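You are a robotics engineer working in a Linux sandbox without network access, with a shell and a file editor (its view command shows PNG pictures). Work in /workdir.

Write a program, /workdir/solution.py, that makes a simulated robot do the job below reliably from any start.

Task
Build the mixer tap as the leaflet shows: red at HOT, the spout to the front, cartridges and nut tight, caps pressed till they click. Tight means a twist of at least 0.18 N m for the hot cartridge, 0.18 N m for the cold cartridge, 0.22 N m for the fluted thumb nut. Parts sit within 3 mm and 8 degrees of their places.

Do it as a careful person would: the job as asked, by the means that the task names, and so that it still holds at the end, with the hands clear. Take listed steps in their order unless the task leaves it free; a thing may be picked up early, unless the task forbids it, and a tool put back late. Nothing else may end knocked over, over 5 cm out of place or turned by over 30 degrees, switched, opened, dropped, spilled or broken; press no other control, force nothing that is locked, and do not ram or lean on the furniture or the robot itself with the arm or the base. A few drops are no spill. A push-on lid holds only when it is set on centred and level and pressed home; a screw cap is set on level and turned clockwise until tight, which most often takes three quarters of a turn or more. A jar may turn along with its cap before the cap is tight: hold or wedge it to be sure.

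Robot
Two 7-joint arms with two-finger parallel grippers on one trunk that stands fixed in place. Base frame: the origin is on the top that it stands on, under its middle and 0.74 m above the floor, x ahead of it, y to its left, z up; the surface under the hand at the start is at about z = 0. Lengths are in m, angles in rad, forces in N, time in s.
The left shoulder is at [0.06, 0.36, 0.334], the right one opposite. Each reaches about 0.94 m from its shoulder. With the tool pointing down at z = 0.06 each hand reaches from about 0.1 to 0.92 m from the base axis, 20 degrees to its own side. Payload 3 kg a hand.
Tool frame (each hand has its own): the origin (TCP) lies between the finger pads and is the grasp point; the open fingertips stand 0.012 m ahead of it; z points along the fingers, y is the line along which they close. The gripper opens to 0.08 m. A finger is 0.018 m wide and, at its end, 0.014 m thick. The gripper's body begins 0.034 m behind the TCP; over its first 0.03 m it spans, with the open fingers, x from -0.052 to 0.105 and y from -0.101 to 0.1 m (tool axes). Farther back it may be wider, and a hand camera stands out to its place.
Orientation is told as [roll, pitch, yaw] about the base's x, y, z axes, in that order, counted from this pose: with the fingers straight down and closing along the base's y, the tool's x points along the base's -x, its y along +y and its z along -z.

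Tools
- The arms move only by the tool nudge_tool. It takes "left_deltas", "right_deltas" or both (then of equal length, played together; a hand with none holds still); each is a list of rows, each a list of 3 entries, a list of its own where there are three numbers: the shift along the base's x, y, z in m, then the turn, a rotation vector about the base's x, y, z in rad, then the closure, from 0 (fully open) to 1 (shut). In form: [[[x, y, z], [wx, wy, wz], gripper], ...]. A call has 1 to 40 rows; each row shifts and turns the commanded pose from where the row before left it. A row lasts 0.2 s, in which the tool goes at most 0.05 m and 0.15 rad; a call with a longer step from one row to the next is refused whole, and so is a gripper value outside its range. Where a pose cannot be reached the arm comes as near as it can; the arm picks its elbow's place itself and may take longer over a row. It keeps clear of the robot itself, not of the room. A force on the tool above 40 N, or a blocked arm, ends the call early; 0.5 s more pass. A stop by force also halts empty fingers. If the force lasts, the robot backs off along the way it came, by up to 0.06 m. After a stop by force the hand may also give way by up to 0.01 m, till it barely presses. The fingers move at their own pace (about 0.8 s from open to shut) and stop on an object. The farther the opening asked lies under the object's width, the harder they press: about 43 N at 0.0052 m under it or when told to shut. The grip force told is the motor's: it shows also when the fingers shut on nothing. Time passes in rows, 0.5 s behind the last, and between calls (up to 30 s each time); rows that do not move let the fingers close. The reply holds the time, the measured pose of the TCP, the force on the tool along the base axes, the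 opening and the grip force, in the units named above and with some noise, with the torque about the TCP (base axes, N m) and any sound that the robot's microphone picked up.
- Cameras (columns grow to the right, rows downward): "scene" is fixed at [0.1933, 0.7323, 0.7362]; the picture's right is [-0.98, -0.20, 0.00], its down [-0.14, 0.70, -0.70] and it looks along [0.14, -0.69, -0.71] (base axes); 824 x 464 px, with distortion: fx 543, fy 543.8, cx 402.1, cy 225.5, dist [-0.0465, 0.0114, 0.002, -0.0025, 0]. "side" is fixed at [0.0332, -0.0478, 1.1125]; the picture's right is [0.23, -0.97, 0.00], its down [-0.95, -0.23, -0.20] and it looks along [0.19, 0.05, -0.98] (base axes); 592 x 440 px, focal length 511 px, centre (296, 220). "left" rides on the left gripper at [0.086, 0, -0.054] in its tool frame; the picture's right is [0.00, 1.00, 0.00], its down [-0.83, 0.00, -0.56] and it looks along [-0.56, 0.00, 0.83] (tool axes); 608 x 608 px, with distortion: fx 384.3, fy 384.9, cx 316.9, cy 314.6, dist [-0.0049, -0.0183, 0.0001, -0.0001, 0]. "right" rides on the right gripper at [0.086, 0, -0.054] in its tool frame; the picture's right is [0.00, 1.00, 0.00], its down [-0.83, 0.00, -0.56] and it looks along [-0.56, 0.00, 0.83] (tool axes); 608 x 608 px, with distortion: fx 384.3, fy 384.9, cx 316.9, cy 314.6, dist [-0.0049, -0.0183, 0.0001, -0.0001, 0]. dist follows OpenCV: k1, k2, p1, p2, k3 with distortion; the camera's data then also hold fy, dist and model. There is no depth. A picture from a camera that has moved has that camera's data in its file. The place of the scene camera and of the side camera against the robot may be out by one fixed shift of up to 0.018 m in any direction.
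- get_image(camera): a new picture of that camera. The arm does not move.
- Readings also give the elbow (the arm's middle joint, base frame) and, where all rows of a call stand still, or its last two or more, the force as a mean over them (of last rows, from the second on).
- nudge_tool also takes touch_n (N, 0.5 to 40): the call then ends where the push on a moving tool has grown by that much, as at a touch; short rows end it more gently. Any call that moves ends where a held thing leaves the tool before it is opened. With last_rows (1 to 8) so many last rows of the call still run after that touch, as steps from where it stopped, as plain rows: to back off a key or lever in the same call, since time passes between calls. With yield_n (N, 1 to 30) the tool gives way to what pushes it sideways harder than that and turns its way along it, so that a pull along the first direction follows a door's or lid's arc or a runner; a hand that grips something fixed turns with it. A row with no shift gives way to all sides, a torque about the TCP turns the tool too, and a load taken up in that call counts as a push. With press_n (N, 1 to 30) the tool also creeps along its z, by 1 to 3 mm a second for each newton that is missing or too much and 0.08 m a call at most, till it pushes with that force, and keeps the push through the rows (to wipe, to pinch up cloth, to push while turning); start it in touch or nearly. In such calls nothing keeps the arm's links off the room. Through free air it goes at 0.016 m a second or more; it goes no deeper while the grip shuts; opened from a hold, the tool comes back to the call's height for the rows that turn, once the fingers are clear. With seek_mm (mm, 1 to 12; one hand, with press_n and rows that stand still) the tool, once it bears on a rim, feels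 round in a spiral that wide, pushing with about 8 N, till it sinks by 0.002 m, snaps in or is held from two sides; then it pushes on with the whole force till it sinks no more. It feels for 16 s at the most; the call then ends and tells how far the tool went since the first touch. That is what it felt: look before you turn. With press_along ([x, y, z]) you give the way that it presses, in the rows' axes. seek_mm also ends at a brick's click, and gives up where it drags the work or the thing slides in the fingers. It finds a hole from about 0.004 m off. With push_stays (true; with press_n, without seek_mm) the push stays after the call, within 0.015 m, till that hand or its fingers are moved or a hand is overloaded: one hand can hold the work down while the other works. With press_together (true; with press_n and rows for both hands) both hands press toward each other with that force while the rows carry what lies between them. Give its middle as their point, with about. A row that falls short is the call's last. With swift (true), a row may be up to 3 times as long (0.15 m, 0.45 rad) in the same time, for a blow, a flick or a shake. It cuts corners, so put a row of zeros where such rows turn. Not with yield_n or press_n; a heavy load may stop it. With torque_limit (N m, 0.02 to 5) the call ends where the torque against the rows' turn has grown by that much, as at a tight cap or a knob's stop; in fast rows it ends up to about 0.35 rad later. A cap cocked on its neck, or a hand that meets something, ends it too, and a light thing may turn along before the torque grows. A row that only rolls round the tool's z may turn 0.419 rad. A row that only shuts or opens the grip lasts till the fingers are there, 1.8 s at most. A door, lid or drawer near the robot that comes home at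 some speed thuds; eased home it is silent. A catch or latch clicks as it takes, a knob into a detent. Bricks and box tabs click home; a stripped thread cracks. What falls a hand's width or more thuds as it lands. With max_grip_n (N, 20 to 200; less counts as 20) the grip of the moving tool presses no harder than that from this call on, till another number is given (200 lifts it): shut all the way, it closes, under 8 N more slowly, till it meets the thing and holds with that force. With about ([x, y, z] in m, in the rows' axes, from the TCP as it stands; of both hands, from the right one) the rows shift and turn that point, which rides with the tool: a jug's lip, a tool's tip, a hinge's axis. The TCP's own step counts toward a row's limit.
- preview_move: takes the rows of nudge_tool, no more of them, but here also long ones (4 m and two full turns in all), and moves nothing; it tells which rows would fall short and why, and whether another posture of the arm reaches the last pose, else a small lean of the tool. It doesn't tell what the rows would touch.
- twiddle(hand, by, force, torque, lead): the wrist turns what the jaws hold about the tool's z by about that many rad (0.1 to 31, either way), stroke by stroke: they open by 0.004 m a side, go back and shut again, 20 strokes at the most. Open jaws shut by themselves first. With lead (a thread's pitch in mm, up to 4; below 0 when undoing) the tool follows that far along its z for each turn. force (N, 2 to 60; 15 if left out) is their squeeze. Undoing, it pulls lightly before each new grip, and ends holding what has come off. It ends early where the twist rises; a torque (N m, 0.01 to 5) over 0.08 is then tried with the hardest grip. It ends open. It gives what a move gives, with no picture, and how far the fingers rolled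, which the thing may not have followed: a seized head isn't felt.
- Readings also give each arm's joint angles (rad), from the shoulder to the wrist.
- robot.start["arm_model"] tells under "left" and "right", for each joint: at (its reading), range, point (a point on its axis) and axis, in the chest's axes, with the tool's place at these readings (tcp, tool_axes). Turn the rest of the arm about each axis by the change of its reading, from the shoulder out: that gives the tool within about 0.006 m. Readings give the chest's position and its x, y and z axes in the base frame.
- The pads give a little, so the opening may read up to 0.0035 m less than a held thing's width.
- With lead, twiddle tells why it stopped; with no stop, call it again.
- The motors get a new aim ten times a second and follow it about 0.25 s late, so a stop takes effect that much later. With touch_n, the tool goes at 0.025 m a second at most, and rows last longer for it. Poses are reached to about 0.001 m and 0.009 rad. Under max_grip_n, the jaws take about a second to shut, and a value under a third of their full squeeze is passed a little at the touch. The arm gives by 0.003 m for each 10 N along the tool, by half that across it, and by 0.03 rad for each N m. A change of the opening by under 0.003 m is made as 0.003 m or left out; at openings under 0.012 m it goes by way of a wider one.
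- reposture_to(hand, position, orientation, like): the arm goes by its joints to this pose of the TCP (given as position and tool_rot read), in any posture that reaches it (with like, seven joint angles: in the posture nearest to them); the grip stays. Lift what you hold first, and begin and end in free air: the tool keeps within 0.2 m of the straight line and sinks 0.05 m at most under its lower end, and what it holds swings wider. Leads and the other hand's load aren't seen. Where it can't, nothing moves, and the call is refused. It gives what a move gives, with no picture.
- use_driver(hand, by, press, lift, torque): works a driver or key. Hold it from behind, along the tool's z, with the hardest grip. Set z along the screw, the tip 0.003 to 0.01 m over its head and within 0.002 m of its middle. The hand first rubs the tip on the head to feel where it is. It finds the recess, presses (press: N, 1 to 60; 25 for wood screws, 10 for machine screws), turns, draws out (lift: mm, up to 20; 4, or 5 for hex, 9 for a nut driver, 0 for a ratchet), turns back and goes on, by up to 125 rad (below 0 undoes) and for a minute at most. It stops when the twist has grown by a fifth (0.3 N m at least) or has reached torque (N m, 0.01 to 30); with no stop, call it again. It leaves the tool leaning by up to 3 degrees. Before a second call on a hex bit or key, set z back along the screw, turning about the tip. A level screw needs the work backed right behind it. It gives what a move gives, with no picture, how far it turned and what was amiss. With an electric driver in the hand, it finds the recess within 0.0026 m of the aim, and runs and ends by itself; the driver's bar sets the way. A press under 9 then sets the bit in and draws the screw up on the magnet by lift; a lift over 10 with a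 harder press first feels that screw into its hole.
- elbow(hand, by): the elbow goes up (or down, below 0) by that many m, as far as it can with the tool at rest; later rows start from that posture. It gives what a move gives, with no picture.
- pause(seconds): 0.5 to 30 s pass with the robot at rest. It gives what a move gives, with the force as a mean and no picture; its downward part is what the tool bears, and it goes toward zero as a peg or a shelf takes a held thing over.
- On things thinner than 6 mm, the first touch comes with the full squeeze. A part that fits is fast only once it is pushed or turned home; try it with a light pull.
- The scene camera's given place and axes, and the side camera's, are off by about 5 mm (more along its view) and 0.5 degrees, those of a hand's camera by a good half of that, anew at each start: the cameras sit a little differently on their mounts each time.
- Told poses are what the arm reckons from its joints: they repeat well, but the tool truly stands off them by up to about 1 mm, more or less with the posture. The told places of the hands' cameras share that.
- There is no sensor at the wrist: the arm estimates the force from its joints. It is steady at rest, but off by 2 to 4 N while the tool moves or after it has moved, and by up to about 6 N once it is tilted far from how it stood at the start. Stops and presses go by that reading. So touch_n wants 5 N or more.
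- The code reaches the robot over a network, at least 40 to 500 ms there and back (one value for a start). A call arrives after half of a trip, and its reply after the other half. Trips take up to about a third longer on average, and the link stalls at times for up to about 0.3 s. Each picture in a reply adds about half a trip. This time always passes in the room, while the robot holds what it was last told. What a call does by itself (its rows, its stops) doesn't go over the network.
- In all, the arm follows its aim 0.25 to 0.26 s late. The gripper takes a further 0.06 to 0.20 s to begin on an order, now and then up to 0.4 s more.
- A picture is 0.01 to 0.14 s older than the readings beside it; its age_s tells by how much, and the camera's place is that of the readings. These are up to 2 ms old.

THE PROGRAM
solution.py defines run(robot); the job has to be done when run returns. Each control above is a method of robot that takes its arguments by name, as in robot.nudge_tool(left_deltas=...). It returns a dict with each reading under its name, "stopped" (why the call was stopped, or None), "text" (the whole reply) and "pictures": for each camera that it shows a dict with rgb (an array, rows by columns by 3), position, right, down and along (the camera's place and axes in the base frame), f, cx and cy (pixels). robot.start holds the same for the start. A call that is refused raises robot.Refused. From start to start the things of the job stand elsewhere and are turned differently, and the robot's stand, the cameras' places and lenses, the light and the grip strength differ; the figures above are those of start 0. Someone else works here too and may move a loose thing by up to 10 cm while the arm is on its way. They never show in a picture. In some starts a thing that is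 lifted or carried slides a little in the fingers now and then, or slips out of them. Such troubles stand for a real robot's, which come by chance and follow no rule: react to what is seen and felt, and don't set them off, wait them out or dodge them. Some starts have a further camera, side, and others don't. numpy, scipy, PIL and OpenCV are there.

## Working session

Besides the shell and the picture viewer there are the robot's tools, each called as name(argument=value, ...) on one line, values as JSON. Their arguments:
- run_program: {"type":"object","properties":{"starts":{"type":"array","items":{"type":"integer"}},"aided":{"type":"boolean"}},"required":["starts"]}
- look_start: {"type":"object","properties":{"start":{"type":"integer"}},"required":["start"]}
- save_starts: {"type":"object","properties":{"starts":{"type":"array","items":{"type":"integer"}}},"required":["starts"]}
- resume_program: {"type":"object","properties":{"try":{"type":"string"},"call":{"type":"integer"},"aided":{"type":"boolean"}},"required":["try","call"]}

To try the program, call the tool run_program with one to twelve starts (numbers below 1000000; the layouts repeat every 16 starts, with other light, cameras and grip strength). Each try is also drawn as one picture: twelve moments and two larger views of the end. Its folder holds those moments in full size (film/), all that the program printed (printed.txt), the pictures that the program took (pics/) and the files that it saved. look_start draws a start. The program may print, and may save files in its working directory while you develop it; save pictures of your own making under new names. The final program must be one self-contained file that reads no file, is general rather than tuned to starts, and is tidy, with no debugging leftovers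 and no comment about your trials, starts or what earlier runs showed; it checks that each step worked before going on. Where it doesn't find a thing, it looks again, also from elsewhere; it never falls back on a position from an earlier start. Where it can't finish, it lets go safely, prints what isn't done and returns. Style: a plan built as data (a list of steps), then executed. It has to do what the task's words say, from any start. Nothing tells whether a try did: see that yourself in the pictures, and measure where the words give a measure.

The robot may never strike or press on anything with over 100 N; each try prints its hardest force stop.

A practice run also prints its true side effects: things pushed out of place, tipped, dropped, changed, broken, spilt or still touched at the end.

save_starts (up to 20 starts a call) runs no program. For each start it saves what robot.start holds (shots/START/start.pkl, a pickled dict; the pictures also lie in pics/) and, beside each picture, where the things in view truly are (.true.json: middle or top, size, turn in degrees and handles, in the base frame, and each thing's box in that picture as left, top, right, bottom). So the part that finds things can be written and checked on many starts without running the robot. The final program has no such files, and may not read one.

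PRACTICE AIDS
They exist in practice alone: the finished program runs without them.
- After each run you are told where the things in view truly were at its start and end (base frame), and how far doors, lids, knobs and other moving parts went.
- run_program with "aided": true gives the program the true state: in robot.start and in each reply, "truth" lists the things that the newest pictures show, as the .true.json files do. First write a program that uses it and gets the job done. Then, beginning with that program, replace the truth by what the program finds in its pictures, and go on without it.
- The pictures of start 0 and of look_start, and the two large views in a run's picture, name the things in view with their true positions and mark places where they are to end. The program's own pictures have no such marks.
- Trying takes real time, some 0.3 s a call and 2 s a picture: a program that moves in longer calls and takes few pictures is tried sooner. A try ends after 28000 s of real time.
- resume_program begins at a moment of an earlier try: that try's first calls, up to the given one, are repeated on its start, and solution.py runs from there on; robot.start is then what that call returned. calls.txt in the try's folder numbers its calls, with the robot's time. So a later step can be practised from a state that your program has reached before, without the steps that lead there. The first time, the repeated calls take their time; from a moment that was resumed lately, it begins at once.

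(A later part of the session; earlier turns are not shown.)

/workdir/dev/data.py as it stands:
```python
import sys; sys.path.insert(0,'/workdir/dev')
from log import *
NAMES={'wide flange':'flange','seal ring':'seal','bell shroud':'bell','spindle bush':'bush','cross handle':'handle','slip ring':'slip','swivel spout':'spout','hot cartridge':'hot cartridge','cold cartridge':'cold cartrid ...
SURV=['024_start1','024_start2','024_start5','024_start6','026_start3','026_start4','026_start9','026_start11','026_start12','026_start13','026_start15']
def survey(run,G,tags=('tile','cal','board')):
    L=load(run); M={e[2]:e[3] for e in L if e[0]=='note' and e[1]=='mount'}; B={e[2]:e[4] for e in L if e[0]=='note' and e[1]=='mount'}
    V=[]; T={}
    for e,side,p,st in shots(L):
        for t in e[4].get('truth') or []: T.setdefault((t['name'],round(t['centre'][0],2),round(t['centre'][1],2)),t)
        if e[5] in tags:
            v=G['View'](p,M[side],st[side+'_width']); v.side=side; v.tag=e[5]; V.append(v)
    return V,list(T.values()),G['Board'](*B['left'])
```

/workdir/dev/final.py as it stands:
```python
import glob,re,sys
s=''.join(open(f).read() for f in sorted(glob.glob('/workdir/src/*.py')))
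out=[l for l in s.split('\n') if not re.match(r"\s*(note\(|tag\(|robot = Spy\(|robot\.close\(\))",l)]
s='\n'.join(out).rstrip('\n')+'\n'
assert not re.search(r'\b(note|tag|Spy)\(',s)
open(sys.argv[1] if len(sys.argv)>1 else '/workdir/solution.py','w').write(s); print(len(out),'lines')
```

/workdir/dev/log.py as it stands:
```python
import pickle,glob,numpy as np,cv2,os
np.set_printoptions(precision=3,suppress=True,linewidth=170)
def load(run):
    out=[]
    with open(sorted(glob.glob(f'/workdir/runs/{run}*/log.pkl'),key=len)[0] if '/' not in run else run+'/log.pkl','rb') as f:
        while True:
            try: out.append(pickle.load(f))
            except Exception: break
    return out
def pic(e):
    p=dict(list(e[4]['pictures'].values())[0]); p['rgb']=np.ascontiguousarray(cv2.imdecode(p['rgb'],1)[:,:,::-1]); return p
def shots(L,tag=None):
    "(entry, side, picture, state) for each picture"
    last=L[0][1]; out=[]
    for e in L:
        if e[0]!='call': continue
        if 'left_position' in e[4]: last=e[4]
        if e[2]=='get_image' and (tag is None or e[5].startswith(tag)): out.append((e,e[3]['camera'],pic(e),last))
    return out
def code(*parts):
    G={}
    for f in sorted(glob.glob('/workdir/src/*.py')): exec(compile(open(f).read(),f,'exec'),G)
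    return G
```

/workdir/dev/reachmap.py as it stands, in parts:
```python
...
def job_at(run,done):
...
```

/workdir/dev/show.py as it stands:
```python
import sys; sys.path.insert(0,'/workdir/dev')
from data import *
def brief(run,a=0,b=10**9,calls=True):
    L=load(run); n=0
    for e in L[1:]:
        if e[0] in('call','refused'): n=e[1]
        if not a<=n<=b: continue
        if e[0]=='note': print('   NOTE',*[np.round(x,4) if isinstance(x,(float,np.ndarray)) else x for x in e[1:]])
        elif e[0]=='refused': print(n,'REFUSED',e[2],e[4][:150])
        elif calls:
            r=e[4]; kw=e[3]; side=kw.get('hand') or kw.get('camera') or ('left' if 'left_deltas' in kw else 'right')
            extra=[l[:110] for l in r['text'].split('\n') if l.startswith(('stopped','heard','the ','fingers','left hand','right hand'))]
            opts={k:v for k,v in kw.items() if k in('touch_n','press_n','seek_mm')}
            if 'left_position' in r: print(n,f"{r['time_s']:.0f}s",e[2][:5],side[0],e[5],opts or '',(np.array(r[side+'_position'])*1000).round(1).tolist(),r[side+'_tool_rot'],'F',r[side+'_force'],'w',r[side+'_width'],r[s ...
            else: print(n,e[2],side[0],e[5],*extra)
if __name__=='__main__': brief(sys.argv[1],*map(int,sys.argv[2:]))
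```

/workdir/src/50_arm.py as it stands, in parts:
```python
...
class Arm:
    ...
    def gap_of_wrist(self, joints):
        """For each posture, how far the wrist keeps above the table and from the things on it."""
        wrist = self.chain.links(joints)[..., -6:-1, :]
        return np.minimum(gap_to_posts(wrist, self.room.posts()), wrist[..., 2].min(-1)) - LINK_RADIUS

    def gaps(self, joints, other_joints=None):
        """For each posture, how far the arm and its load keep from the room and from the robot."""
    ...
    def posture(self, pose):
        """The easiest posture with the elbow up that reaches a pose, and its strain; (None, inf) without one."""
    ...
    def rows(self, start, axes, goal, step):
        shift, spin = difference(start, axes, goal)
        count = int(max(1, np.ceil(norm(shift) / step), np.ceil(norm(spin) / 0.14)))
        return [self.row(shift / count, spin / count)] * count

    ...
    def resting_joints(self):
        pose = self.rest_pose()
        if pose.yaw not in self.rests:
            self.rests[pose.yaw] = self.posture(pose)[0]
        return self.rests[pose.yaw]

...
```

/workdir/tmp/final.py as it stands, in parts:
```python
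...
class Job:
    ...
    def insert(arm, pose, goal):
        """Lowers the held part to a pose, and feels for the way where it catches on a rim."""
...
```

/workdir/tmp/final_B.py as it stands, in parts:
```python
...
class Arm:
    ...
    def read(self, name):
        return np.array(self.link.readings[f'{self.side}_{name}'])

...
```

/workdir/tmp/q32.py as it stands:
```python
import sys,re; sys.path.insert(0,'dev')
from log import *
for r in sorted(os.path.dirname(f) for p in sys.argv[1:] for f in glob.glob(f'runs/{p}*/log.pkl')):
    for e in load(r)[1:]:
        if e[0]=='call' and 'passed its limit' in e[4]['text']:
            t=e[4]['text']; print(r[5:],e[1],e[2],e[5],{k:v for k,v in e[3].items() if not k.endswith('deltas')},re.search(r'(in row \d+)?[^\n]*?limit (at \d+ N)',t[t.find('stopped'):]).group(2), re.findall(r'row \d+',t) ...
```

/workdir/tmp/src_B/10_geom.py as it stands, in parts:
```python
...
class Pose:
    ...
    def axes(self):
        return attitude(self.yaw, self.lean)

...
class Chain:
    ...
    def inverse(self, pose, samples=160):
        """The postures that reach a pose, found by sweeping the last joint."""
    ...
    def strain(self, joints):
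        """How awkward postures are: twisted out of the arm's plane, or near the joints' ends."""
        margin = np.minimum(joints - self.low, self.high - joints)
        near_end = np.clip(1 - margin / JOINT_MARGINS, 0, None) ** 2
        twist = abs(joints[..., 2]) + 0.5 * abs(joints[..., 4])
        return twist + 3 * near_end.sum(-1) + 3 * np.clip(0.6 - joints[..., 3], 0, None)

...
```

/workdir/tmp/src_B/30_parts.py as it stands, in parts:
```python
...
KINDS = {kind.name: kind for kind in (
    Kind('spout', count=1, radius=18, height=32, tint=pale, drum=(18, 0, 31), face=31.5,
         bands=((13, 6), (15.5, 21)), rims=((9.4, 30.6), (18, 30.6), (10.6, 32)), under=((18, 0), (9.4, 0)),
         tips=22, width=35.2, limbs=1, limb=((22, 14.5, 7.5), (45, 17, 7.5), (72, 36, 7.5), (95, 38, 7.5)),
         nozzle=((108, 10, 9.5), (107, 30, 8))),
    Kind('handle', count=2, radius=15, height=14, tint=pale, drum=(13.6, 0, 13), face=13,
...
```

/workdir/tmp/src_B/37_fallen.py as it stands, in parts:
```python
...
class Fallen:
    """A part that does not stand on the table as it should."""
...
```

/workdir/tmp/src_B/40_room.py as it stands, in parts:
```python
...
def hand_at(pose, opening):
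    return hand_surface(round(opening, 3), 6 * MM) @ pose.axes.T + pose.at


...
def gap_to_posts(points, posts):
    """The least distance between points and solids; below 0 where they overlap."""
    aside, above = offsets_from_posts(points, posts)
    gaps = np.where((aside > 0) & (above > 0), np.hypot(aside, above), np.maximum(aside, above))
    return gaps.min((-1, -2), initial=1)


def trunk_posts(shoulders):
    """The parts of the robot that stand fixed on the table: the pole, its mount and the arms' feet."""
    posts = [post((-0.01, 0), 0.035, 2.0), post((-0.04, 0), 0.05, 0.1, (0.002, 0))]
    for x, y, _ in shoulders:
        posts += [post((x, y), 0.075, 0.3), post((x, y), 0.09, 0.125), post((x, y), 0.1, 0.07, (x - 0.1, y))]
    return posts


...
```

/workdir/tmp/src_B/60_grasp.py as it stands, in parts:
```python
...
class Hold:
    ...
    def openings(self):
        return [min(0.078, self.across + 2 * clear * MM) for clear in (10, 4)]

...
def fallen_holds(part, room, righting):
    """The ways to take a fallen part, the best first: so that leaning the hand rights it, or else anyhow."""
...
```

run_program(starts=[64,65,67,68,69,71,73,75], aided=true)

```text
start 64: the program ran to its end; ended at 1596 s after 623 calls; force stops 1, the hardest at 46 N; side effects: none; picture: runs/063_start64/film.png
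truly, at the start (base frame, m): wide flange middle [0.416, 0.374, 0.005], turned -162.0 degrees; seal ring middle [0.239, 0.346, 0.027], turned -62.0 degrees; bell shroud middle [0.419, 0.202, 0.022], turned -146.0 degrees; spindle bush middle [0.091, 0.0, 0.006], turned 59.0 degrees; cross handle middle [0.122, 0.138, 0.007], turned 32.0 degrees; slip ring middle [0.289, 0.251, 0.027], turned -62.0 degrees; wide flange middle [0.325, -0.433, 0.005], turned 21.0 degrees; seal ring middle [0.17, -0.241, 0.027], turned -76.0 degrees; bell shroud middle [0.27, -0.125, 0.022], turned -177.0 degrees; spindle bush middle [0.291, -0.217, 0.006], turned -59.0 degrees; cross handle middle [0.456, 0.099, 0.007], turned -169.0 degrees; slip ring middle [0.196, -0.346, 0.027], turned -76.0 degrees; swivel spout middle [0.258, 0.068, 0.023], turned -168.0 degrees; hot cartridge middle [0.264, 0.299, 0.034], turned -62.0 degrees; index cap middle [0.46, 0.308, 0.006], turned -88.0 degrees; cold cartridge middle [0.183, -0.293, 0.034], turned -76.0 degrees
truly, at the end (base frame, m): wide flange middle [0.369, 0.048, 0.029], turned 58.0 degrees; seal ring middle [0.37, 0.048, 0.049], turned -102.0 degrees; bell shroud middle [0.369, 0.047, 0.056], turned 174.0 degrees; cross handle middle [0.369, 0.047, 0.084], turned 0.0 degrees; slip ring middle [0.37, -0.03, 0.043], turned -162.0 degrees; wide flange middle [0.369, -0.108, 0.029], turned 82.0 degrees; seal ring middle [0.37, -0.108, 0.049], turned -120.0 degrees; bell shroud middle [0.37, -0.109, 0.056], turned -158.0 degrees; spindle bush middle [0.37, 0.048, 0.083], turned -60.0 degrees; cross handle middle [0.369, -0.108, 0.084], turned 180.0 degrees; slip ring middle [0.37, -0.03, 0.079], turned -65.0 degrees; swivel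 spout middle [0.32, -0.03, 0.068], turned -91.0 degrees; hot cartridge middle [0.37, 0.048, 0.069], turned 4.0 degrees; index cap middle [0.37, 0.048, 0.098], turned -132.0 degrees; cold cartridge middle [0.37, -0.108, 0.069], turned -136.0 degrees; index cap middle [0.37, -0.108, 0.098], turned -121.0 degrees
dropped handle; While trying to set the handle on the cold seat: the handle slipped out of the left hand.
dropped red cap; While trying to set the red cap on the hot seat: the red cap slipped out of the left hand.
The tap is built.
real 1224 cpu 92

start 65: the program ran to its end; ended at 1504 s after 594 calls; force stops 0; side effects: none; picture: runs/063_start65/film.png
truly, at the start (base frame, m): wide flange middle [0.416, 0.026, 0.005], turned -61.0 degrees; seal ring middle [0.185, 0.449, 0.027], turned -78.0 degrees; bell shroud middle [0.293, 0.319, 0.022], turned 133.0 degrees; spindle bush middle [0.386, 0.534, 0.006], turned -176.0 degrees; cross handle middle [0.475, 0.321, 0.007], turned -102.0 degrees; slip ring middle [0.206, 0.343, 0.027], turned -78.0 degrees; wide flange middle [0.207, 0.019, 0.005], turned 70.0 degrees; seal ring middle [0.124, -0.1, 0.027], turned -109.0 degrees; bell shroud middle [0.442, -0.232, 0.022], turned -176.0 degrees; spindle bush middle [0.495, -0.135, 0.006], turned 115.0 degrees; cross handle middle [0.294, -0.14, 0.007], turned -155.0 degrees; slip ring middle [0.089, -0.203, 0.027], turned -109.0 degrees; swivel spout middle [0.148, 0.17, 0.023], turned -173.0 degrees; hot cartridge middle [0.196, 0.396, 0.034], turned -78.0 degrees; index cap middle [0.283, 0.41, 0.006], turned -97.0 degrees; cold cartridge middle [0.106, -0.152, 0.034], turned -109.0 degrees
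truly, at the end (base frame, m): wide flange middle [0.319, 0.148, 0.029], turned -21.0 degrees; seal ring middle [0.32, -0.008, 0.049], turned 180.0 degrees; bell shroud middle [0.319, 0.149, 0.056], turned 169.0 degrees; cross handle middle [0.32, 0.148, 0.084], turned -91.0 degrees; slip ring middle [0.32, 0.07, 0.043], turned -64.0 degrees; wide flange middle [0.32, -0.008, 0.029], turned 10.0 degrees; seal ring middle [0.32, 0.148, 0.049], turned -60.0 degrees; bell shroud middle [0.319, -0.008, 0.056], turned -117.0 degrees; spindle bush middle [0.32, 0.148, 0.083], turned 154.0 degrees; cross handle middle [0.32, -0.008, 0.084], turned 0.0 degrees; slip ring middle [0.32, 0.07, 0.079], turned 173.0 degrees; swivel spout middle [0.27, 0.071, 0.068], turned -91.0 degrees; hot cartridge middle [0.32, 0.148, 0.069], turned -117.0 degrees; index cap middle [0.32, 0.148, 0.098], turned -143.0 degrees; cold cartridge middle [0.32, -0.008, 0.069], turned -116.0 degrees; index cap middle [0.32, -0.008, 0.098], turned -59.0 degrees
dropped handle; While trying to set the handle on the cold seat: the handle slipped out of the left hand.
dropped red cap; While trying to set the red cap on the hot seat: the red cap slipped out of the left hand.
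The tap is built.
real 1061 cpu 89

start 67: the program ran to its end; ended at 1958 s after 835 calls; force stops 0; side effects: none; picture: runs/063_start67/film.png
truly, at the start (base frame, m): wide flange middle [0.185, 0.187, 0.005], turned 76.0 degrees; seal ring middle [0.313, 0.402, 0.027], turned -110.0 degrees; bell shroud middle [0.388, 0.514, 0.022], turned -179.0 degrees; spindle bush middle [0.476, 0.382, 0.006], turned -124.0 degrees; cross handle middle [0.071, 0.174, 0.007], turned -68.0 degrees; slip ring middle [0.276, 0.301, 0.027], turned -110.0 degrees; wide flange middle [0.496, -0.331, 0.005], turned -117.0 degrees; seal ring middle [0.144, -0.079, 0.027], turned -106.0 degrees; bell shroud middle [0.487, -0.15, 0.022], turned -134.0 degrees; spindle bush middle [0.17, 0.012, 0.006], turned 124.0 degrees; cross handle middle [0.241, -0.387, 0.007], turned 109.0 degrees; slip ring middle [0.114, -0.183, 0.027], turned -106.0 degrees; swivel spout middle [0.273, 0.155, 0.023], turned -10.0 degrees; hot cartridge middle [0.294, 0.352, 0.034], turned -110.0 degrees; index cap middle [0.537, 0.289, 0.006], turned -66.0 degrees; cold cartridge middle [0.129, -0.131, 0.034], turned -106.0 degrees
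truly, at the end (base frame, m): wide flange middle [0.369, 0.148, 0.029], turned 136.0 degrees; seal ring middle [0.37, 0.148, 0.049], turned 180.0 degrees; bell shroud middle [0.369, -0.008, 0.056], turned 121.0 degrees; spindle bush middle [0.37, 0.148, 0.083], turned -157.0 degrees; cross handle middle [0.37, 0.149, 0.084], turned -90.0 degrees; slip ring middle [0.37, 0.07, 0.043], turned -62.0 degrees; wide flange middle [0.369, -0.008, 0.029], turned -77.0 degrees; seal ring middle [0.37, -0.008, 0.049], turned -161.0 degrees; bell shroud middle [0.369, 0.148, 0.056], turned -114.0 degrees; spindle bush middle [0.369, -0.008, 0.083], turned -62.0 degrees; cross handle middle [0.37, -0.007, 0.084], turned -179.0 degrees; slip ring middle [0.371, 0.07, 0.079], turned 0.0 degrees; swivel spout middle [0.32, 0.07, 0.068], turned -90.0 degrees; hot cartridge middle [0.37, 0.148, 0.069], turned 4.0 degrees; index cap middle [0.37, 0.148, 0.098], turned -86.0 degrees; cold cartridge middle [0.37, -0.008, 0.069], turned -118.0 degrees
While trying to set the bush on the hot seat: the jaws did not close on the bush as they should.
dropped bush; While trying to set the bush on the hot seat: the bush slipped out of the left hand.
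dropped bush; While trying to set the bush on the cold seat: the bush slipped out of the left hand.
dropped handle; While trying to set the handle on the hot seat: the handle slipped out of the left hand.
dropped blue cap; While trying to set the blue cap on the cold seat: the blue cap slipped out of the left hand.
While trying to set the blue cap on the cold seat: the blue cap slipped out of the right hand.
dropped slip ring; While trying to set the slip ring on the middle seat: the slip ring slipped out of the right hand.
The tap is built.
real 1436 cpu 164

start 68: the program ran to its end; ended at 1547 s after 676 calls; force stops 0; side effects: none; picture: runs/063_start68/film.png
truly, at the start (base frame, m): wide flange middle [0.468, 0.189, 0.005], turned -57.0 degrees; seal ring middle [0.296, 0.247, 0.027], turned -111.0 degrees; bell shroud middle [0.546, 0.327, 0.022], turned -167.0 degrees; spindle bush middle [0.377, 0.143, 0.006], turned 14.0 degrees; cross handle middle [0.106, 0.161, 0.007], turned 90.0 degrees; slip ring middle [0.258, 0.146, 0.027], turned -111.0 degrees; wide flange middle [0.527, -0.059, 0.005], turned 75.0 degrees; seal ring middle [0.284, -0.31, 0.027], turned -107.0 degrees; bell shroud middle [0.127, -0.237, 0.022], turned 49.0 degrees; spindle bush middle [0.411, -0.342, 0.006], turned 165.0 degrees; cross handle middle [0.427, -0.235, 0.007], turned 5.0 degrees; slip ring middle [0.252, -0.413, 0.027], turned -107.0 degrees; swivel spout middle [0.205, -0.076, 0.023], turned -102.0 degrees; hot cartridge middle [0.277, 0.197, 0.034], turned -111.0 degrees; index cap middle [0.377, 0.302, 0.006], turned -60.0 degrees; cold cartridge middle [0.268, -0.361, 0.034], turned -107.0 degrees
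truly, at the end (base frame, m): wide flange middle [0.369, 0.048, 0.029], turned -117.0 degrees; seal ring middle [0.37, 0.048, 0.049], turned -103.0 degrees; bell shroud middle [0.37, 0.047, 0.056], turned -167.0 degrees; spindle bush middle [0.369, 0.048, 0.083], turned -6.0 degrees; cross handle middle [0.37, 0.047, 0.084], turned 90.0 degrees; slip ring middle [0.37, -0.03, 0.043], turned -162.0 degrees; wide flange middle [0.37, -0.108, 0.029], turned 15.0 degrees; seal ring middle [0.37, -0.108, 0.049], turned -180.0 degrees; bell shroud middle [0.369, -0.108, 0.056], turned -12.0 degrees; spindle bush middle [0.369, -0.108, 0.083], turned -155.0 degrees; cross handle middle [0.37, -0.108, 0.084], turned 90.0 degrees; slip ring middle [0.371, -0.03, 0.079], turned -59.0 degrees; swivel spout middle [0.32, -0.031, 0.068], turned -89.0 degrees; hot cartridge middle [0.37, 0.048, 0.069], turned -137.0 degrees; index cap middle [0.37, 0.048, 0.098], turned -86.0 degrees; cold cartridge middle [0.37, -0.108, 0.069], turned -137.0 degrees
While trying to set the cold cartridge on the cold seat: the cold cartridge slipped out of the right hand.
While trying to set the handle on the cold seat: the jaws did not close on the handle as they should.
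While trying to set the handle on the cold seat: the handle slipped out of the right hand.
While trying to set the slip ring on the middle seat: the slip ring is not where it was.
dropped nut; While trying to set the nut on the middle seat: the nut slipped out of the left hand.
The tap is built.
real 1146 cpu 108

start 69: the program ran to its end; ended at 1662 s after 649 calls; force stops 1, the hardest at 40 N; side effects: none; picture: runs/063_start69/film.png
truly, at the start (base frame, m): wide flange middle [0.171, 0.204, 0.005], turned 157.0 degrees; seal ring middle [0.177, 0.513, 0.027], turned -80.0 degrees; bell shroud middle [0.61, 0.438, 0.022], turned -27.0 degrees; spindle bush middle [0.183, 0.317, 0.006], turned 105.0 degrees; cross handle middle [0.186, 0.625, 0.007], turned 39.0 degrees; slip ring middle [0.197, 0.407, 0.027], turned -80.0 degrees; wide flange middle [0.517, 0.111, 0.005], turned 136.0 degrees; seal ring middle [0.241, -0.081, 0.027], turned -93.0 degrees; bell shroud middle [0.368, -0.206, 0.022], turned 93.0 degrees; spindle bush middle [0.351, -0.11, 0.006], turned -149.0 degrees; cross handle middle [0.11, -0.024, 0.007], turned -108.0 degrees; slip ring middle [0.235, -0.189, 0.027], turned -93.0 degrees; swivel spout middle [0.261, 0.274, 0.023], turned -161.0 degrees; hot cartridge middle [0.187, 0.46, 0.034], turned -80.0 degrees; index cap middle [0.464, 0.431, 0.006], turned 58.0 degrees; cold cartridge middle [0.238, -0.135, 0.034], turned -93.0 degrees
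truly, at the end (base frame, m): wide flange middle [0.37, 0.092, 0.029], turned -155.0 degrees; seal ring middle [0.37, 0.248, 0.049], turned -99.0 degrees; bell shroud middle [0.369, 0.248, 0.056], turned -48.0 degrees; spindle bush middle [0.37, 0.092, 0.083], turned 87.0 degrees; cross handle middle [0.37, 0.092, 0.084], turned -91.0 degrees; slip ring middle [0.37, 0.169, 0.043], turned -105.0 degrees; wide flange middle [0.369, 0.248, 0.029], turned 156.0 degrees; seal ring middle [0.37, 0.092, 0.049], turned -61.0 degrees; bell shroud middle [0.371, 0.092, 0.056], turned 130.0 degrees; spindle bush middle [0.37, 0.248, 0.083], turned -129.0 degrees; cross handle middle [0.37, 0.248, 0.084], turned 0.0 degrees; slip ring middle [0.371, 0.17, 0.079], turned -48.0 degrees; swivel spout middle [0.32, 0.171, 0.068], turned -92.0 degrees; hot cartridge middle [0.37, 0.248, 0.069], turned -115.0 degrees; index cap middle [0.37, 0.248, 0.098], turned 42.0 degrees; cold cartridge middle [0.37, 0.092, 0.069], turned -60.0 degrees
While trying to set the flange on the cold seat: the flange slipped out of the left hand.
While trying to set the handle on the hot seat: the handle slipped out of the right hand.
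The tap is built.
real 1283 cpu 108

start 71: the program ran to its end; ended at 1924 s after 756 calls; force stops 0; side effects: none; picture: runs/063_start71/film.png
truly, at the start (base frame, m): wide flange middle [0.604, 0.268, 0.005], turned -113.0 degrees; seal ring middle [0.332, 0.317, 0.027], turned -101.0 degrees; bell shroud middle [0.474, 0.06, 0.022], turned 34.0 degrees; spindle bush middle [0.281, 0.388, 0.006], turned 38.0 degrees; cross handle middle [0.472, 0.183, 0.007], turned 170.0 degrees; slip ring middle [0.31, 0.211, 0.027], turned -101.0 degrees; wide flange middle [0.152, -0.026, 0.005], turned 122.0 degrees; seal ring middle [0.334, -0.294, 0.027], turned -83.0 degrees; bell shroud middle [0.459, -0.181, 0.022], turned 135.0 degrees; spindle bush middle [0.213, -0.186, 0.006], turned 87.0 degrees; cross handle middle [0.44, -0.296, 0.007], turned -113.0 degrees; slip ring middle [0.347, -0.401, 0.027], turned -83.0 degrees; swivel spout middle [0.281, -0.001, 0.023], turned -4.0 degrees; hot cartridge middle [0.321, 0.264, 0.034], turned -101.0 degrees; index cap middle [0.41, 0.291, 0.006], turned -101.0 degrees; cold cartridge middle [0.34, -0.348, 0.034], turned -83.0 degrees
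truly, at the end (base frame, m): wide flange middle [0.369, -0.108, 0.029], turned -173.0 degrees; seal ring middle [0.371, 0.047, 0.049], turned -123.0 degrees; bell shroud middle [0.37, 0.048, 0.056], turned 12.0 degrees; spindle bush middle [0.37, -0.108, 0.083], turned -25.0 degrees; cross handle middle [0.37, 0.047, 0.084], turned -90.0 degrees; slip ring middle [0.369, -0.03, 0.043], turned -81.0 degrees; wide flange middle [0.37, 0.048, 0.029], turned 162.0 degrees; seal ring middle [0.37, -0.108, 0.049], turned -80.0 degrees; bell shroud middle [0.37, -0.108, 0.056], turned 114.0 degrees; spindle bush middle [0.37, 0.048, 0.083], turned 134.0 degrees; cross handle middle [0.37, -0.109, 0.084], turned 177.0 degrees; slip ring middle [0.37, -0.031, 0.079], turned -126.0 degrees; swivel spout middle [0.32, -0.031, 0.068], turned -90.0 degrees; hot cartridge middle [0.37, 0.048, 0.069], turned -116.0 degrees; index cap middle [0.37, 0.048, 0.098], turned -142.0 degrees; cold cartridge middle [0.37, -0.108, 0.069], turned -76.0 degrees
dropped bush; While trying to set the bush on the hot seat: the bush slipped out of the left hand.
dropped red cap; While trying to set the red cap on the hot seat: the red cap slipped out of the left hand.
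dropped slip ring; While trying to set the slip ring on the middle seat: the slip ring slipped out of the right hand.
dropped nut; While trying to set the nut on the middle seat: the nut slipped out of the left hand.
The tap is built.
real 1340 cpu 127

start 73: the program ran to its end; ended at 4280 s after 1648 calls; force stops 1, the hardest at 40 N; side effects: none; picture: runs/063_start73/film.png
truly, at the start (base frame, m): wide flange middle [0.38, 0.299, 0.005], turned 111.0 degrees; seal ring middle [0.252, 0.405, 0.027], turned -70.0 degrees; bell shroud middle [0.493, 0.202, 0.022], turned 119.0 degrees; spindle bush middle [0.478, 0.461, 0.006], turned -91.0 degrees; cross handle middle [0.053, 0.215, 0.007], turned -93.0 degrees; slip ring middle [0.289, 0.304, 0.027], turned -70.0 degrees; wide flange middle [0.158, 0.122, 0.005], turned -34.0 degrees; seal ring middle [0.277, -0.206, 0.027], turned -123.0 degrees; bell shroud middle [0.515, -0.243, 0.022], turned 115.0 degrees; spindle bush middle [0.469, -0.18, 0.006], turned 151.0 degrees; cross handle middle [0.489, -0.032, 0.007], turned -111.0 degrees; slip ring middle [0.218, -0.297, 0.027], turned -123.0 degrees; swivel spout middle [0.258, 0.152, 0.023], turned -7.0 degrees; hot cartridge middle [0.271, 0.355, 0.034], turned -70.0 degrees; index cap middle [0.445, 0.304, 0.006], turned -52.0 degrees; cold cartridge middle [0.248, -0.251, 0.034], turned -123.0 degrees
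truly, at the end (base frame, m): wide flange middle [0.37, 0.149, 0.029], turned 114.0 degrees; seal ring middle [0.37, 0.148, 0.049], turned -140.0 degrees; bell shroud middle [0.37, 0.149, 0.056], turned 118.0 degrees; spindle bush middle [0.37, -0.008, 0.083], turned 4.0 degrees; cross handle middle [0.37, 0.147, 0.084], turned -89.0 degrees; slip ring middle [0.369, 0.07, 0.08], turned -98.0 degrees; wide flange middle [0.37, -0.009, 0.029], turned -34.0 degrees; seal ring middle [0.37, -0.008, 0.049], turned -80.0 degrees; bell shroud middle [0.369, -0.008, 0.056], turned 135.0 degrees; spindle bush middle [0.37, 0.148, 0.083], turned 151.0 degrees; cross handle middle [0.37, -0.009, 0.084], turned 177.0 degrees; slip ring middle [0.37, 0.071, 0.043], turned -120.0 degrees; swivel spout middle [0.32, 0.068, 0.066], turned -88.0 degrees; hot cartridge middle [0.37, 0.148, 0.069], turned -57.0 degrees; index cap middle [0.37, 0.148, 0.098], turned -73.0 degrees; cold cartridge middle [0.37, -0.008, 0.069], turned -97.0 degrees
While trying to set the flange on the hot seat: the flange slipped out of the right hand.
While trying to set the bush on the hot seat: the bush is not where it was.
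dropped bush; While trying to set the bush on the hot seat: the bush slipped out of the left hand.
dropped handle; While trying to set the handle on the hot seat: the handle slipped out of the left hand.
dropped handle; While trying to set the handle on the cold seat: the handle slipped out of the left hand.
dropped blue cap; While trying to set the blue cap on the cold seat: the blue cap slipped out of the left hand.
dropped nut; While trying to set the nut on the middle seat: the nut slipped out of the left hand.
While trying to set the nut on the middle seat: no hand can get at the nut.
While trying to set the nut on the middle seat: no hand can get at the nut.
While trying to set the nut on the middle seat: no hand can get at the nut.
While trying to set the nut on the middle seat: no hand can get at the nut.
While trying to set the nut on the middle seat: no hand can get at the nut.
While trying to set the nut on the middle seat: no hand can get at the nut.
While trying to set the nut on the middle seat: no hand can get at the nut.
Not done: set the nut on the middle seat; turn the spout to the front; tighten the part on the middle seat; turn the spout to the front.
real 3150 cpu 583

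start 75: the program ran to its end; ended at 1423 s after 612 calls; force stops 1, the hardest at 40 N; side effects: none; picture: runs/063_start75/film.png
truly, at the start (base frame, m): wide flange middle [0.451, 0.05, 0.005], turned -172.0 degrees; seal ring middle [0.345, 0.17, 0.027], turned -97.0 degrees; bell shroud middle [0.532, 0.045, 0.022], turned -122.0 degrees; spindle bush middle [0.267, 0.075, 0.006], turned -112.0 degrees; cross handle middle [0.141, 0.162, 0.007], turned -108.0 degrees; slip ring middle [0.332, 0.063, 0.027], turned -97.0 degrees; wide flange middle [0.488, -0.039, 0.005], turned -177.0 degrees; seal ring middle [0.181, -0.249, 0.027], turned -82.0 degrees; bell shroud middle [0.204, -0.167, 0.022], turned 125.0 degrees; spindle bush middle [0.189, -0.436, 0.006], turned 29.0 degrees; cross handle middle [0.5, -0.341, 0.007], turned -113.0 degrees; slip ring middle [0.195, -0.356, 0.027], turned -82.0 degrees; swivel spout middle [0.226, -0.054, 0.023], turned 46.0 degrees; hot cartridge middle [0.338, 0.116, 0.034], turned -97.0 degrees; index cap middle [0.5, 0.159, 0.006], turned -93.0 degrees; cold cartridge middle [0.188, -0.303, 0.034], turned -82.0 degrees
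truly, at the end (base frame, m): wide flange middle [0.369, -0.208, 0.029], turned 128.0 degrees; seal ring middle [0.37, -0.052, 0.049], turned -120.0 degrees; bell shroud middle [0.371, -0.052, 0.056], turned -162.0 degrees; cross handle middle [0.37, -0.209, 0.084], turned 0.0 degrees; slip ring middle [0.37, -0.13, 0.043], turned -122.0 degrees; wide flange middle [0.37, -0.053, 0.029], turned 124.0 degrees; seal ring middle [0.37, -0.208, 0.049], turned -99.0 degrees; bell shroud middle [0.369, -0.207, 0.056], turned 145.0 degrees; spindle bush middle [0.37, -0.208, 0.083], turned 90.0 degrees; cross handle middle [0.371, -0.052, 0.084], turned 1.0 degrees; slip ring middle [0.371, -0.13, 0.079], turned -66.0 degrees; swivel spout middle [0.32, -0.131, 0.068], turned -90.0 degrees; hot cartridge middle [0.37, -0.052, 0.069], turned -117.0 degrees; index cap middle [0.37, -0.052, 0.098], turned -116.0 degrees; cold cartridge middle [0.37, -0.208, 0.069], turned -116.0 degrees; index cap middle [0.37, -0.208, 0.098], turned -104.0 degrees
dropped handle; While trying to set the handle on the hot seat: the handle slipped out of the left hand.
While trying to set the handle on the hot seat: the handle slipped out of the left hand.
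The tap is built.
real 1080 cpu 119
```

```bash
cd /workdir; python dev/final.py; export OMP_NUM_THREADS=1; python tmp/q32.py 063; python dev/notes.py 063_start73 | awk '/drop nut/{f=1} f' | head -24 | cut -c1-150; python - <<'EOF'
import sys; sys.path.insert(0,'dev')
from log import *
for r in sorted(glob.glob('runs/063*')):
    L=load(r); calls=[]; inj=-9
    for e in L[1:]:
        if e[0]=='call' and 'left_position' in e[4]: calls.append(e)
        if e[0]=='note' and e[1]=='drop': inj=len(calls)
        if e[0]=='note' and e[1]=='plan': plan=e
        if e[0]=='note' and e[1]=='trouble' and 'slipped' in e[3] and len(calls)-inj>2:
            s=plan[3]; a,b=calls[-2:]
            print(r[-2:],b[1],plan[2],'lean',plan[4]['lean'],'aside' if plan[7] else '',b[5],'w',a[4][s+'_width'],a[4][s+'_grip_force'],'from',(np.array(a[4][s+'_position'])*1e3).round(),'to',(np.array(b[4][s+'_position'])*1e3).round(),(b[4]['stopped'] or '')[:18])
EOF
```

```text
2594 lines
063_start64 343 nudge_tool carry handle {} at 46 N ['row 1'] []
063_start69 444 nudge_tool press handle {'press_n': 2} at 40 N ['row 4'] []
063_start73 556 nudge_tool press handle {'press_n': 10} at 40 N ['row 2'] []
063_start75 495 nudge_tool press blue cap {'press_n': 24} at 40 N ['row 3'] []
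763 drop nut 16 22
764 TROUBLE the nut slipped out of the left hand
777 sift nut 0.57>0.42 [368, 68, 90] t0 
783 sift nut 0.55>0.35 [387, 42, 37] t64 
789 sift nut 0.45>0.38 [388, 111, 36] t45 
795 sift nut 0.57>0.42 [368, 68, 90] t0 
801 sift nut 0.56>0.35 [386, 42, 38] t67 
808 sift nut 0.49>0.54 [324, -11, 22] t109 
814 felt nut None
842   new -0.01
842 sift nut 0.24>0.72 [38, 56, 16] t90 
865   new -0.20
865 sift nut 0.31>0.35 [324, -10, 25] t72 
871   new -0.07
871 sift nut 0.31>0.69 [36, 60, 15] t34 
877   new -0.16
877 sift nut 0.30>0.25 [386, 113, 37] t53 
901   new -0.12
901 sift nut 0.28>0.29 [369, 68, 90] t0 
907   new -0.05
907 sift nut 0.28>0.72 [36, 60, 14] t30 
916   new -0.25
916 sift nut 0.27>-0.06 [627, -39, 16] t90 
916 TROUBLE no hand can get at the nut
67 570 blue cap lean 0.92 aside carry blue cap w 0.021 44.3 from [ 359. -214.   17.] to [ 358. -208.   32.] stopped in row 26 
68 205 cold cartridge lean 0.65  carry cold cartridge w 0.0243 34.9 from [ 268. -361.   34.] to [ 296. -291.   65.] stopped in row 7 (
68 410 handle lean 0  carry handle w 0.0302 34.9 from [ 384. -204.   14.] to [ 384. -204.   69.] stopped in row 3 (
69 72 flange lean 0.65  carry flange w 0.0501 36.9 from [170. 204.  16.] to [196. 175.  29.] stopped in row 4 (
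69 369 handle lean 0.92  carry handle w 0.0255 36.7 from [113. -22.  20.] to [143.  81.  37.] stopped in row 10 
73 55 flange lean 0  carry flange w 0.051 25.0 from [380. 298.  14.] to [375. 220.  64.] stopped in row 8 (
75 335 handle lean 0.0 aside carry handle w 0.0278 35.1 from [341.  28.  24.] to [372.  78.  60.] stopped in row 7 (
```

```bash
cd /workdir && export OMP_NUM_THREADS=1; python dev/notes.py 063_start73 917 | cut -c1-110 | grep -v "  new" | head -40; python - <<'EOF'
import sys; sys.path.insert(0,'dev')
from log import *
L=load('063_start73')
seen=[]
for e in L[1:]:
    if e[0]=='call' and e[1]>750:
        for t in e[4].get('truth') or []:
            if 'nut' in t['name']: seen.append((e[1],t['centre'],t.get('tilt')))
print(seen[:3],seen[-2:])
S=[s for s in shots(L) if 764<s[0][1]<=808]
print([s[0][1] for s in S])
im=[cv2.resize(s[2]['rgb'][:,:,::-1],(480,480),interpolation=cv2.INTER_AREA) for s in S[:3]+S[-3:]]
cv2.imwrite('tmp/m73.png',np.vstack([np.hstack(im[:3]),np.hstack(im[3:])]))
EOF
```

```text
935 sift nut 0.43>0.51 [36, 60, 14] t33 
958 sift nut 0.13>0.11 [88, 231, 16] t50 
982 sift nut 0.30>0.33 [325, -9, 25] t104 
989 sift nut 0.29>0.35 [384, 110, 37] t54 
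995 sift nut 0.25>0.31 [346, 26, 34] t84 
1019 sift nut 0.29>0.26 [368, 68, 90] t0 
1030 sift nut 0.28>-0.17 [617, -36, 8] t0 
1036 sift nut 0.25>0.32 [381, 111, 36] t78 
1036 TROUBLE no hand can get at the nut
1050 sift nut 0.44>0.51 [-6, 62, 16] t110 
1056 sift nut 0.43>0.56 [36, 59, 14] t33 
1062 sift nut 0.37>0.36 [26, 55, 16] t90 
1085 sift nut 0.12>0.18 [82, 229, 16] t90 
1109 sift nut 0.30>0.35 [324, -11, 24] t72 
1116 sift nut 0.29>0.33 [384, 112, 37] t56 
1122 sift nut 0.27>0.26 [367, 69, 90] t0 
1146 sift nut 0.28>0.22 [368, 68, 90] t0 
1157 sift nut 0.28>-0.11 [619, -33, 8] t0 
1163 sift nut 0.25>0.40 [379, 113, 49] t60 
1163 TROUBLE no hand can get at the nut
1180 sift nut 0.45>0.53 [36, 59, 14] t33 
1186 sift nut 0.35>0.45 [31, 57, 16] t51 
1209 sift nut 0.14>0.09 [87, 230, 8] t0 
1234 sift nut 0.30>0.27 [387, 109, 37] t54 
1240 sift nut 0.29>0.29 [345, 28, 35] t72 
1246 sift nut 0.29>0.19 [367, 70, 90] t0 
1270 sift nut 0.29>0.24 [368, 68, 90] t0 
1281 sift nut 0.28>-0.08 [613, -39, 16] t90 
1287 sift nut 0.28>0.34 [389, 46, 35] t82 
1287 TROUBLE no hand can get at the nut
1301 sift nut 0.45>0.51 [-27, 34, 23] t108 
1307 sift nut 0.43>0.51 [39, 57, 16] t90 
1356 sift nut 0.29>0.31 [384, 110, 37] t52 
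1363 sift nut 0.27>0.30 [325, -12, 25] t78 
1370 sift nut 0.26>0.26 [346, 28, 32] t73 
1397 sift nut 0.28>-0.12 [613, -34, 16] t90 
1403 sift nut 0.28>0.27 [368, 68, 90] t0 
1409 sift nut 0.26>0.34 [386, 44, 32] t6 
1409 TROUBLE no hand can get at the nut
1423 sift nut 0.44>0.52 [38, 56, 16] t90 
[] []
[767, 769, 771, 773, 775, 777, 779, 781, 783, 785, 787, 789, 791, 793, 795, 797, 799, 801, 804, 806, 808]
```

View /workdir/tmp/m73.png

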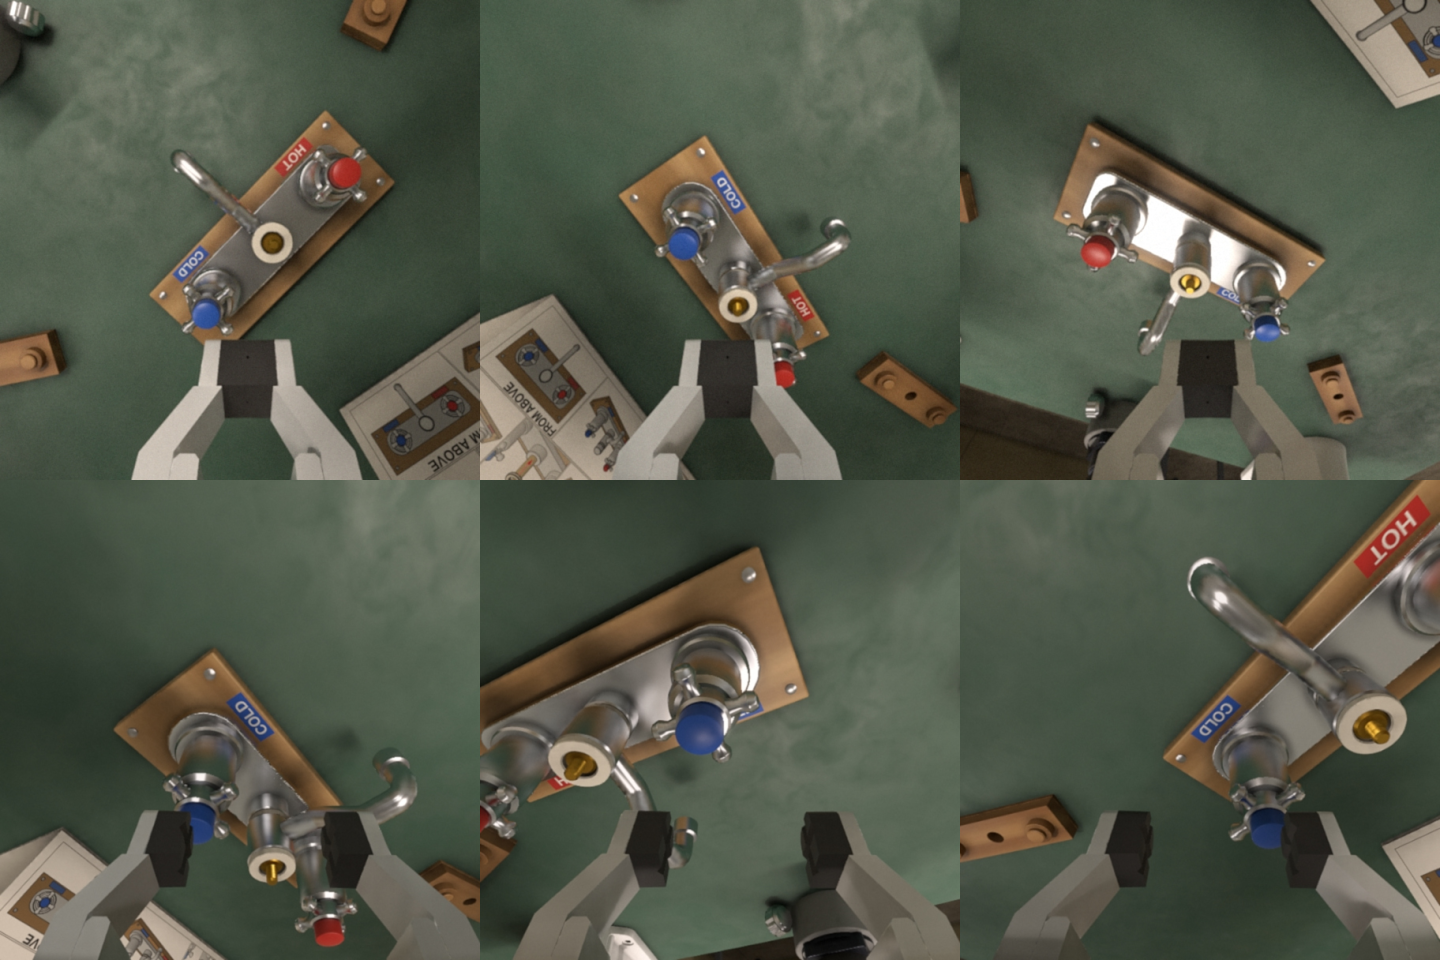

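```bash
cd /workdir && cat > tmp/q44.py <<'EOF'
import sys; sys.path.insert(0,'dev')
from reachmap import *
from collections import Counter
job=job_at('063_start73',26); L=load('063_start73')
e=[e for e in L if e[0]=='note' and e[1]=='sift' and e[2]=='nut' and e[5][0]<0.05][0]
part=Fallen(KINDS['nut'],np.float64(e[7]),np.float64(e[8])); job.room.parts=[part]; print(part.middle,part.axes[:,2],[a.chain.shoulder for a in job.arms])
H=fallen_holds(part,job.room,True)+fallen_holds(part,job.room,False); rows=[]; C=Counter()
for c,pose,hold in H:
    for arm in job.arms:
        tg=gap_to_posts(hand_at(pose,hold.openings()[1]),trunk_posts(job.room.shoulders))
        if tg<-0.004: C['trunk']+=1; continue
        j,s=arm.posture(pose)
        if j is None:
            J=arm.chain.inverse(pose); C['posture' if len(J) else 'ik']+=1
            if len(J): k=arm.chain.strain(J).argmin(); rows.append((arm.chain.strain(J)[k],arm.side,round(pose.yaw,2),pose.lean,round(tg*1e3),J[k],(np.array(arm.gaps(J[k],arm.other.resting_joints()))*1e3).round()))
            continue
        C['other']+=1; print('  ',arm.side,round(pose.yaw,2),pose.lean,round(tg*1e3),round(s,1),(np.array(arm.gaps(j,arm.other.resting_joints()))*1e3).round(),round(arm.gap_of_wrist(j)*1e3))
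print(C)
for r in sorted(rows,key=lambda r:r[0])[:6]: print(*r)
EOF
OMP_NUM_THREADS=1 python tmp/q44.py | tail -24
```

```text
[0.038 0.056 0.017] [ 0.55  -0.835  0.   ] [array([0.06 , 0.36 , 0.334]), array([ 0.06 , -0.36 ,  0.334])]
   right 1.37 0.92 -3 0.1 [  2. -17.] 64
   right 1.11 0.92 3 0.2 [ 4. -4.] 66
Counter({'trunk': 256, 'posture': 2, 'other': 2})
1.7468333644563192 left 1.11 0.92 3 [ 1.311  0.337  0.072  2.941  2.555  1.017 -0.119] [4. 4.]
4.11831365413768 left 1.37 0.92 -3 [-0.034  0.906  0.844  2.909  2.795  0.802 -1.019] [ 2. -3.]
```

```bash
cd /workdir && export OMP_NUM_THREADS=1; python dev/show.py 063_start64 339 345 | cut -c1-200; python dev/final.py; python -m py_compile solution.py; awk 'length>120{print FILENAME": "FNR": "length}' solution.py; python - <<'EOF'
import ast,re
s=open('/workdir/solution.py').read(); t=ast.parse(s)
names=set()
for n in ast.walk(t):
    if isinstance(n,(ast.FunctionDef,ast.ClassDef)): names.add(n.name)
    if isinstance(n,(ast.Import,ast.ImportFrom)): names|={a.asname or a.name for a in n.names}
    if isinstance(n,ast.Name) and isinstance(n.ctx,ast.Store): names.add(n.id)
print('used once:',[x for x in names if len(re.findall(r'\b'+x+r'\b',s))<2])
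print(re.findall(r'open\(|pickle|truth|Spy|time\.sleep',s), s.count('print('))
EOF
diff tmp/final_B.py solution.py | grep '^>' | cut -c3- | sed -n 1,140p; cp solution.py tmp/final_C.py; md5sum solution.py
```

```text
339 804s nudge l pre handle {'touch_n': 6} [455.3, 98.9, 13.9] [-0.003, 0.002, -0.342] F [-0.3, 0.0, -0.5] w 0.0778 0.0
340 806s nudge l pre handle  [455.2, 99.0, 14.1] [-0.003, 0.002, -0.335] F [0.1, -0.3, 0.0] w 0.0302 30.1
341 preview_move l carry handle
342 814s nudge l carry handle  [500.8, 420.8, 25.8] [-0.004, -0.007, -0.525] F [-1.1, -0.1, 13.6] w 0.0382 0.1
   NOTE drop handle 23 26
343 815s nudge l carry handle  [501.3, 420.9, 26.1] [-0.002, -0.007, -0.527] F [0.5, 0.4, -0.6] w 0.0048 0.2 stopped in row 1 (left hand): the force on the tool passed its limit at 46 N (the readings 
   NOTE trouble set the handle on the cold seat the handle slipped out of the left hand
   NOTE step set the handle on the cold seat
344 817s nudge l carry handle  [501.0, 420.9, 159.3] [-0.002, -0.005, -0.527] F [-0.3, 0.6, -1.0] w 0.0 23.4
345 819s repos l tile  [517.9, 423.2, 249.8] [0.002, 0.499, 0.138] F [0.1, 0.9, -1.1] w 0.0 23.1
2594 lines
used once: []
[] 5
STEADY_PUSH = 30    # the most that the robot presses with by itself
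SPOUT_TUBE = np.array([0.092, 0.0, 0.042])  # where the spout is taken to turn it, from its foot
SPOUT_PLAY = 0.75  # how far it can be turned toward a handle
    """The last step that set or tightened a part has to be done anew."""
    def push(self, force):
        """Presses down on what the fingertips touch: steadily, or briefly where the force is too great for that."""
        if force <= STEADY_PUSH:
            self.nudge([self.row()] * 9, press_n=force)
        else:
            self.ease_off()
            self.feel(self.pose.moved(-0.019 * UP), force, 0.5 * MM)

    def ease_off(self):
        self.nudge([self.row()] * 5, press_n=2)
        self.take_measured_pose()
        self.glide(self.pose.moved(3 * MM * UP))

    def move_neighbour(self, part):
        """Puts aside a neighbour that keeps the hands from a part. False where that is of no help."""
        freed = near and way_without(*near)
                    self.put_aside(self.take(other, way, hold), [post(part.foot, 0.14, 1.0)])
                    return True
        return False

    def turn_spout_from(self, part):
        """Turns the spout away from over a part. False where that is of no help."""
        spout = self.spout()
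        if spout is None:
            return False
        former, front = spout.yaw, self.room.board.yaw + np.pi
        away = np.copysign(SPOUT_PLAY, wrap(front - bearing(part.foot - spout.foot)))
        for yaw in (front + away, front - away):
            spout.yaw = yaw
            way, _ = choose_grasp(self.arms, part, None, self.refused)
            spout.yaw = former
            if way:
                self.swivel(yaw)
                return True
        return False

    def make_room(self, part):
        """Does the next thing that may let a hand get at a part."""
        room, why = self.room, f'no hand can get at the {part.kind.name}'
        if self.move_neighbour(part) or self.turn_spout_from(part):
            return
        if isinstance(part, Part):  # a fallen one may also be taken off its middle
            room.parts[room.parts.index(part)] = Fallen(part.kind, part.foot, turn(UP, part.yaw))
        elif self.refused:
            self.refused.clear()
            raise Trouble(why)
        else:
    def swivel(self, yaw):
        """Turns the spout on its post to this yaw, with its tube between the jaws."""
        def tube(arm, by=0.0):
            return point(arm.board.seat('middle'), spout.foot[2]) + turn(UP, spout.yaw + by) @ SPOUT_TUBE

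        def arc(way):
            return [Pose(tube(way.arm, by), way.pose.yaw + by) for by in np.linspace(0, wrap(yaw - spout.yaw), 5)[1:]]

        spout = self.spout()
        way = self.stand_over(tube, [spout.yaw, spout.yaw + np.pi], 0.028, [spout],
                              lambda way: way.arm.posture(arc(way)[-1])[1])
        self.refused.append(way)
        if not arm.can_glide(way.pose, *arc(way)) or not self.reach(arm, way.pose):
            raise Trouble('the hand does not come down round the spout')
        self.refused.pop()
        arm.set_opening(0.019)
        for pose in arc(way):
            arm.glide(pose, 4 * MM)
        arm.set_opening(0.0, 20)
        arm.set_opening(way.opening)
        spout.yaw, arm.way = yaw, None
        arm.leave()
    def spout(self):
        """The spout, once it is on its post."""
        return next((part for part in self.stack('middle') if part.kind.nozzle), None)

            way = job.stand_over(lambda arm: point(arm.board.seat(self.seat), self.tips * MM + FINGERTIPS),
                                 [yaw, yaw + np.pi], 46 * MM, job.stack(self.seat))
            arm = way.arm
            arm.glide(way.pose.moved(0.03 * UP), 0.02)
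            if job.reach(arm, way.pose):
                arm.set_opening(0.0, seal.kind.grip)
                arm.set_opening(float(arm.read('width')) + 0.015)
            arm.glide(way.pose.moved(0.045 * UP), 0.02)
        arm.feel(way.pose.moved(0.5 * MM * UP), step=1.5 * MM)
        for force in (10, 17, 24, 30, 36):
            arm.push(force)
            home = clicked or (abs(over) < self.slack * MM and force >= (30 if self.click else 24))
        arm.ease_off()
        spout, wanted = job.spout(), job.room.board.yaw + np.pi + np.radians(self.offset)
            views = arm.look_at(spout.foot + turn(UP, spout.yaw) @ (0.7 * SPOUT_TUBE), 0.2, 0, (0.6, 0.45, 0.75, 0.3))
            seen = replace(spout, foot=point(arm.board.seat('middle'), spout.foot[2]))
            if abs(wrap(spout.yaw - wanted)) < np.radians(self.slack):
            job.swivel(wanted)
    Fit('spout', 'middle', entry=93.6, caught=52, home=45, yaw=np.pi + np.radians(3)),
    Swivel(offset=3, slack=2),  # tightening the nut drags the spout back by about as much
            if isinstance(trouble, Undone):
                number = max(earlier for earlier in range(number) if not isinstance(PLAN[earlier], Swivel))
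4fe3b83ddea295e6c6b5412242efe5ee  solution.py
```

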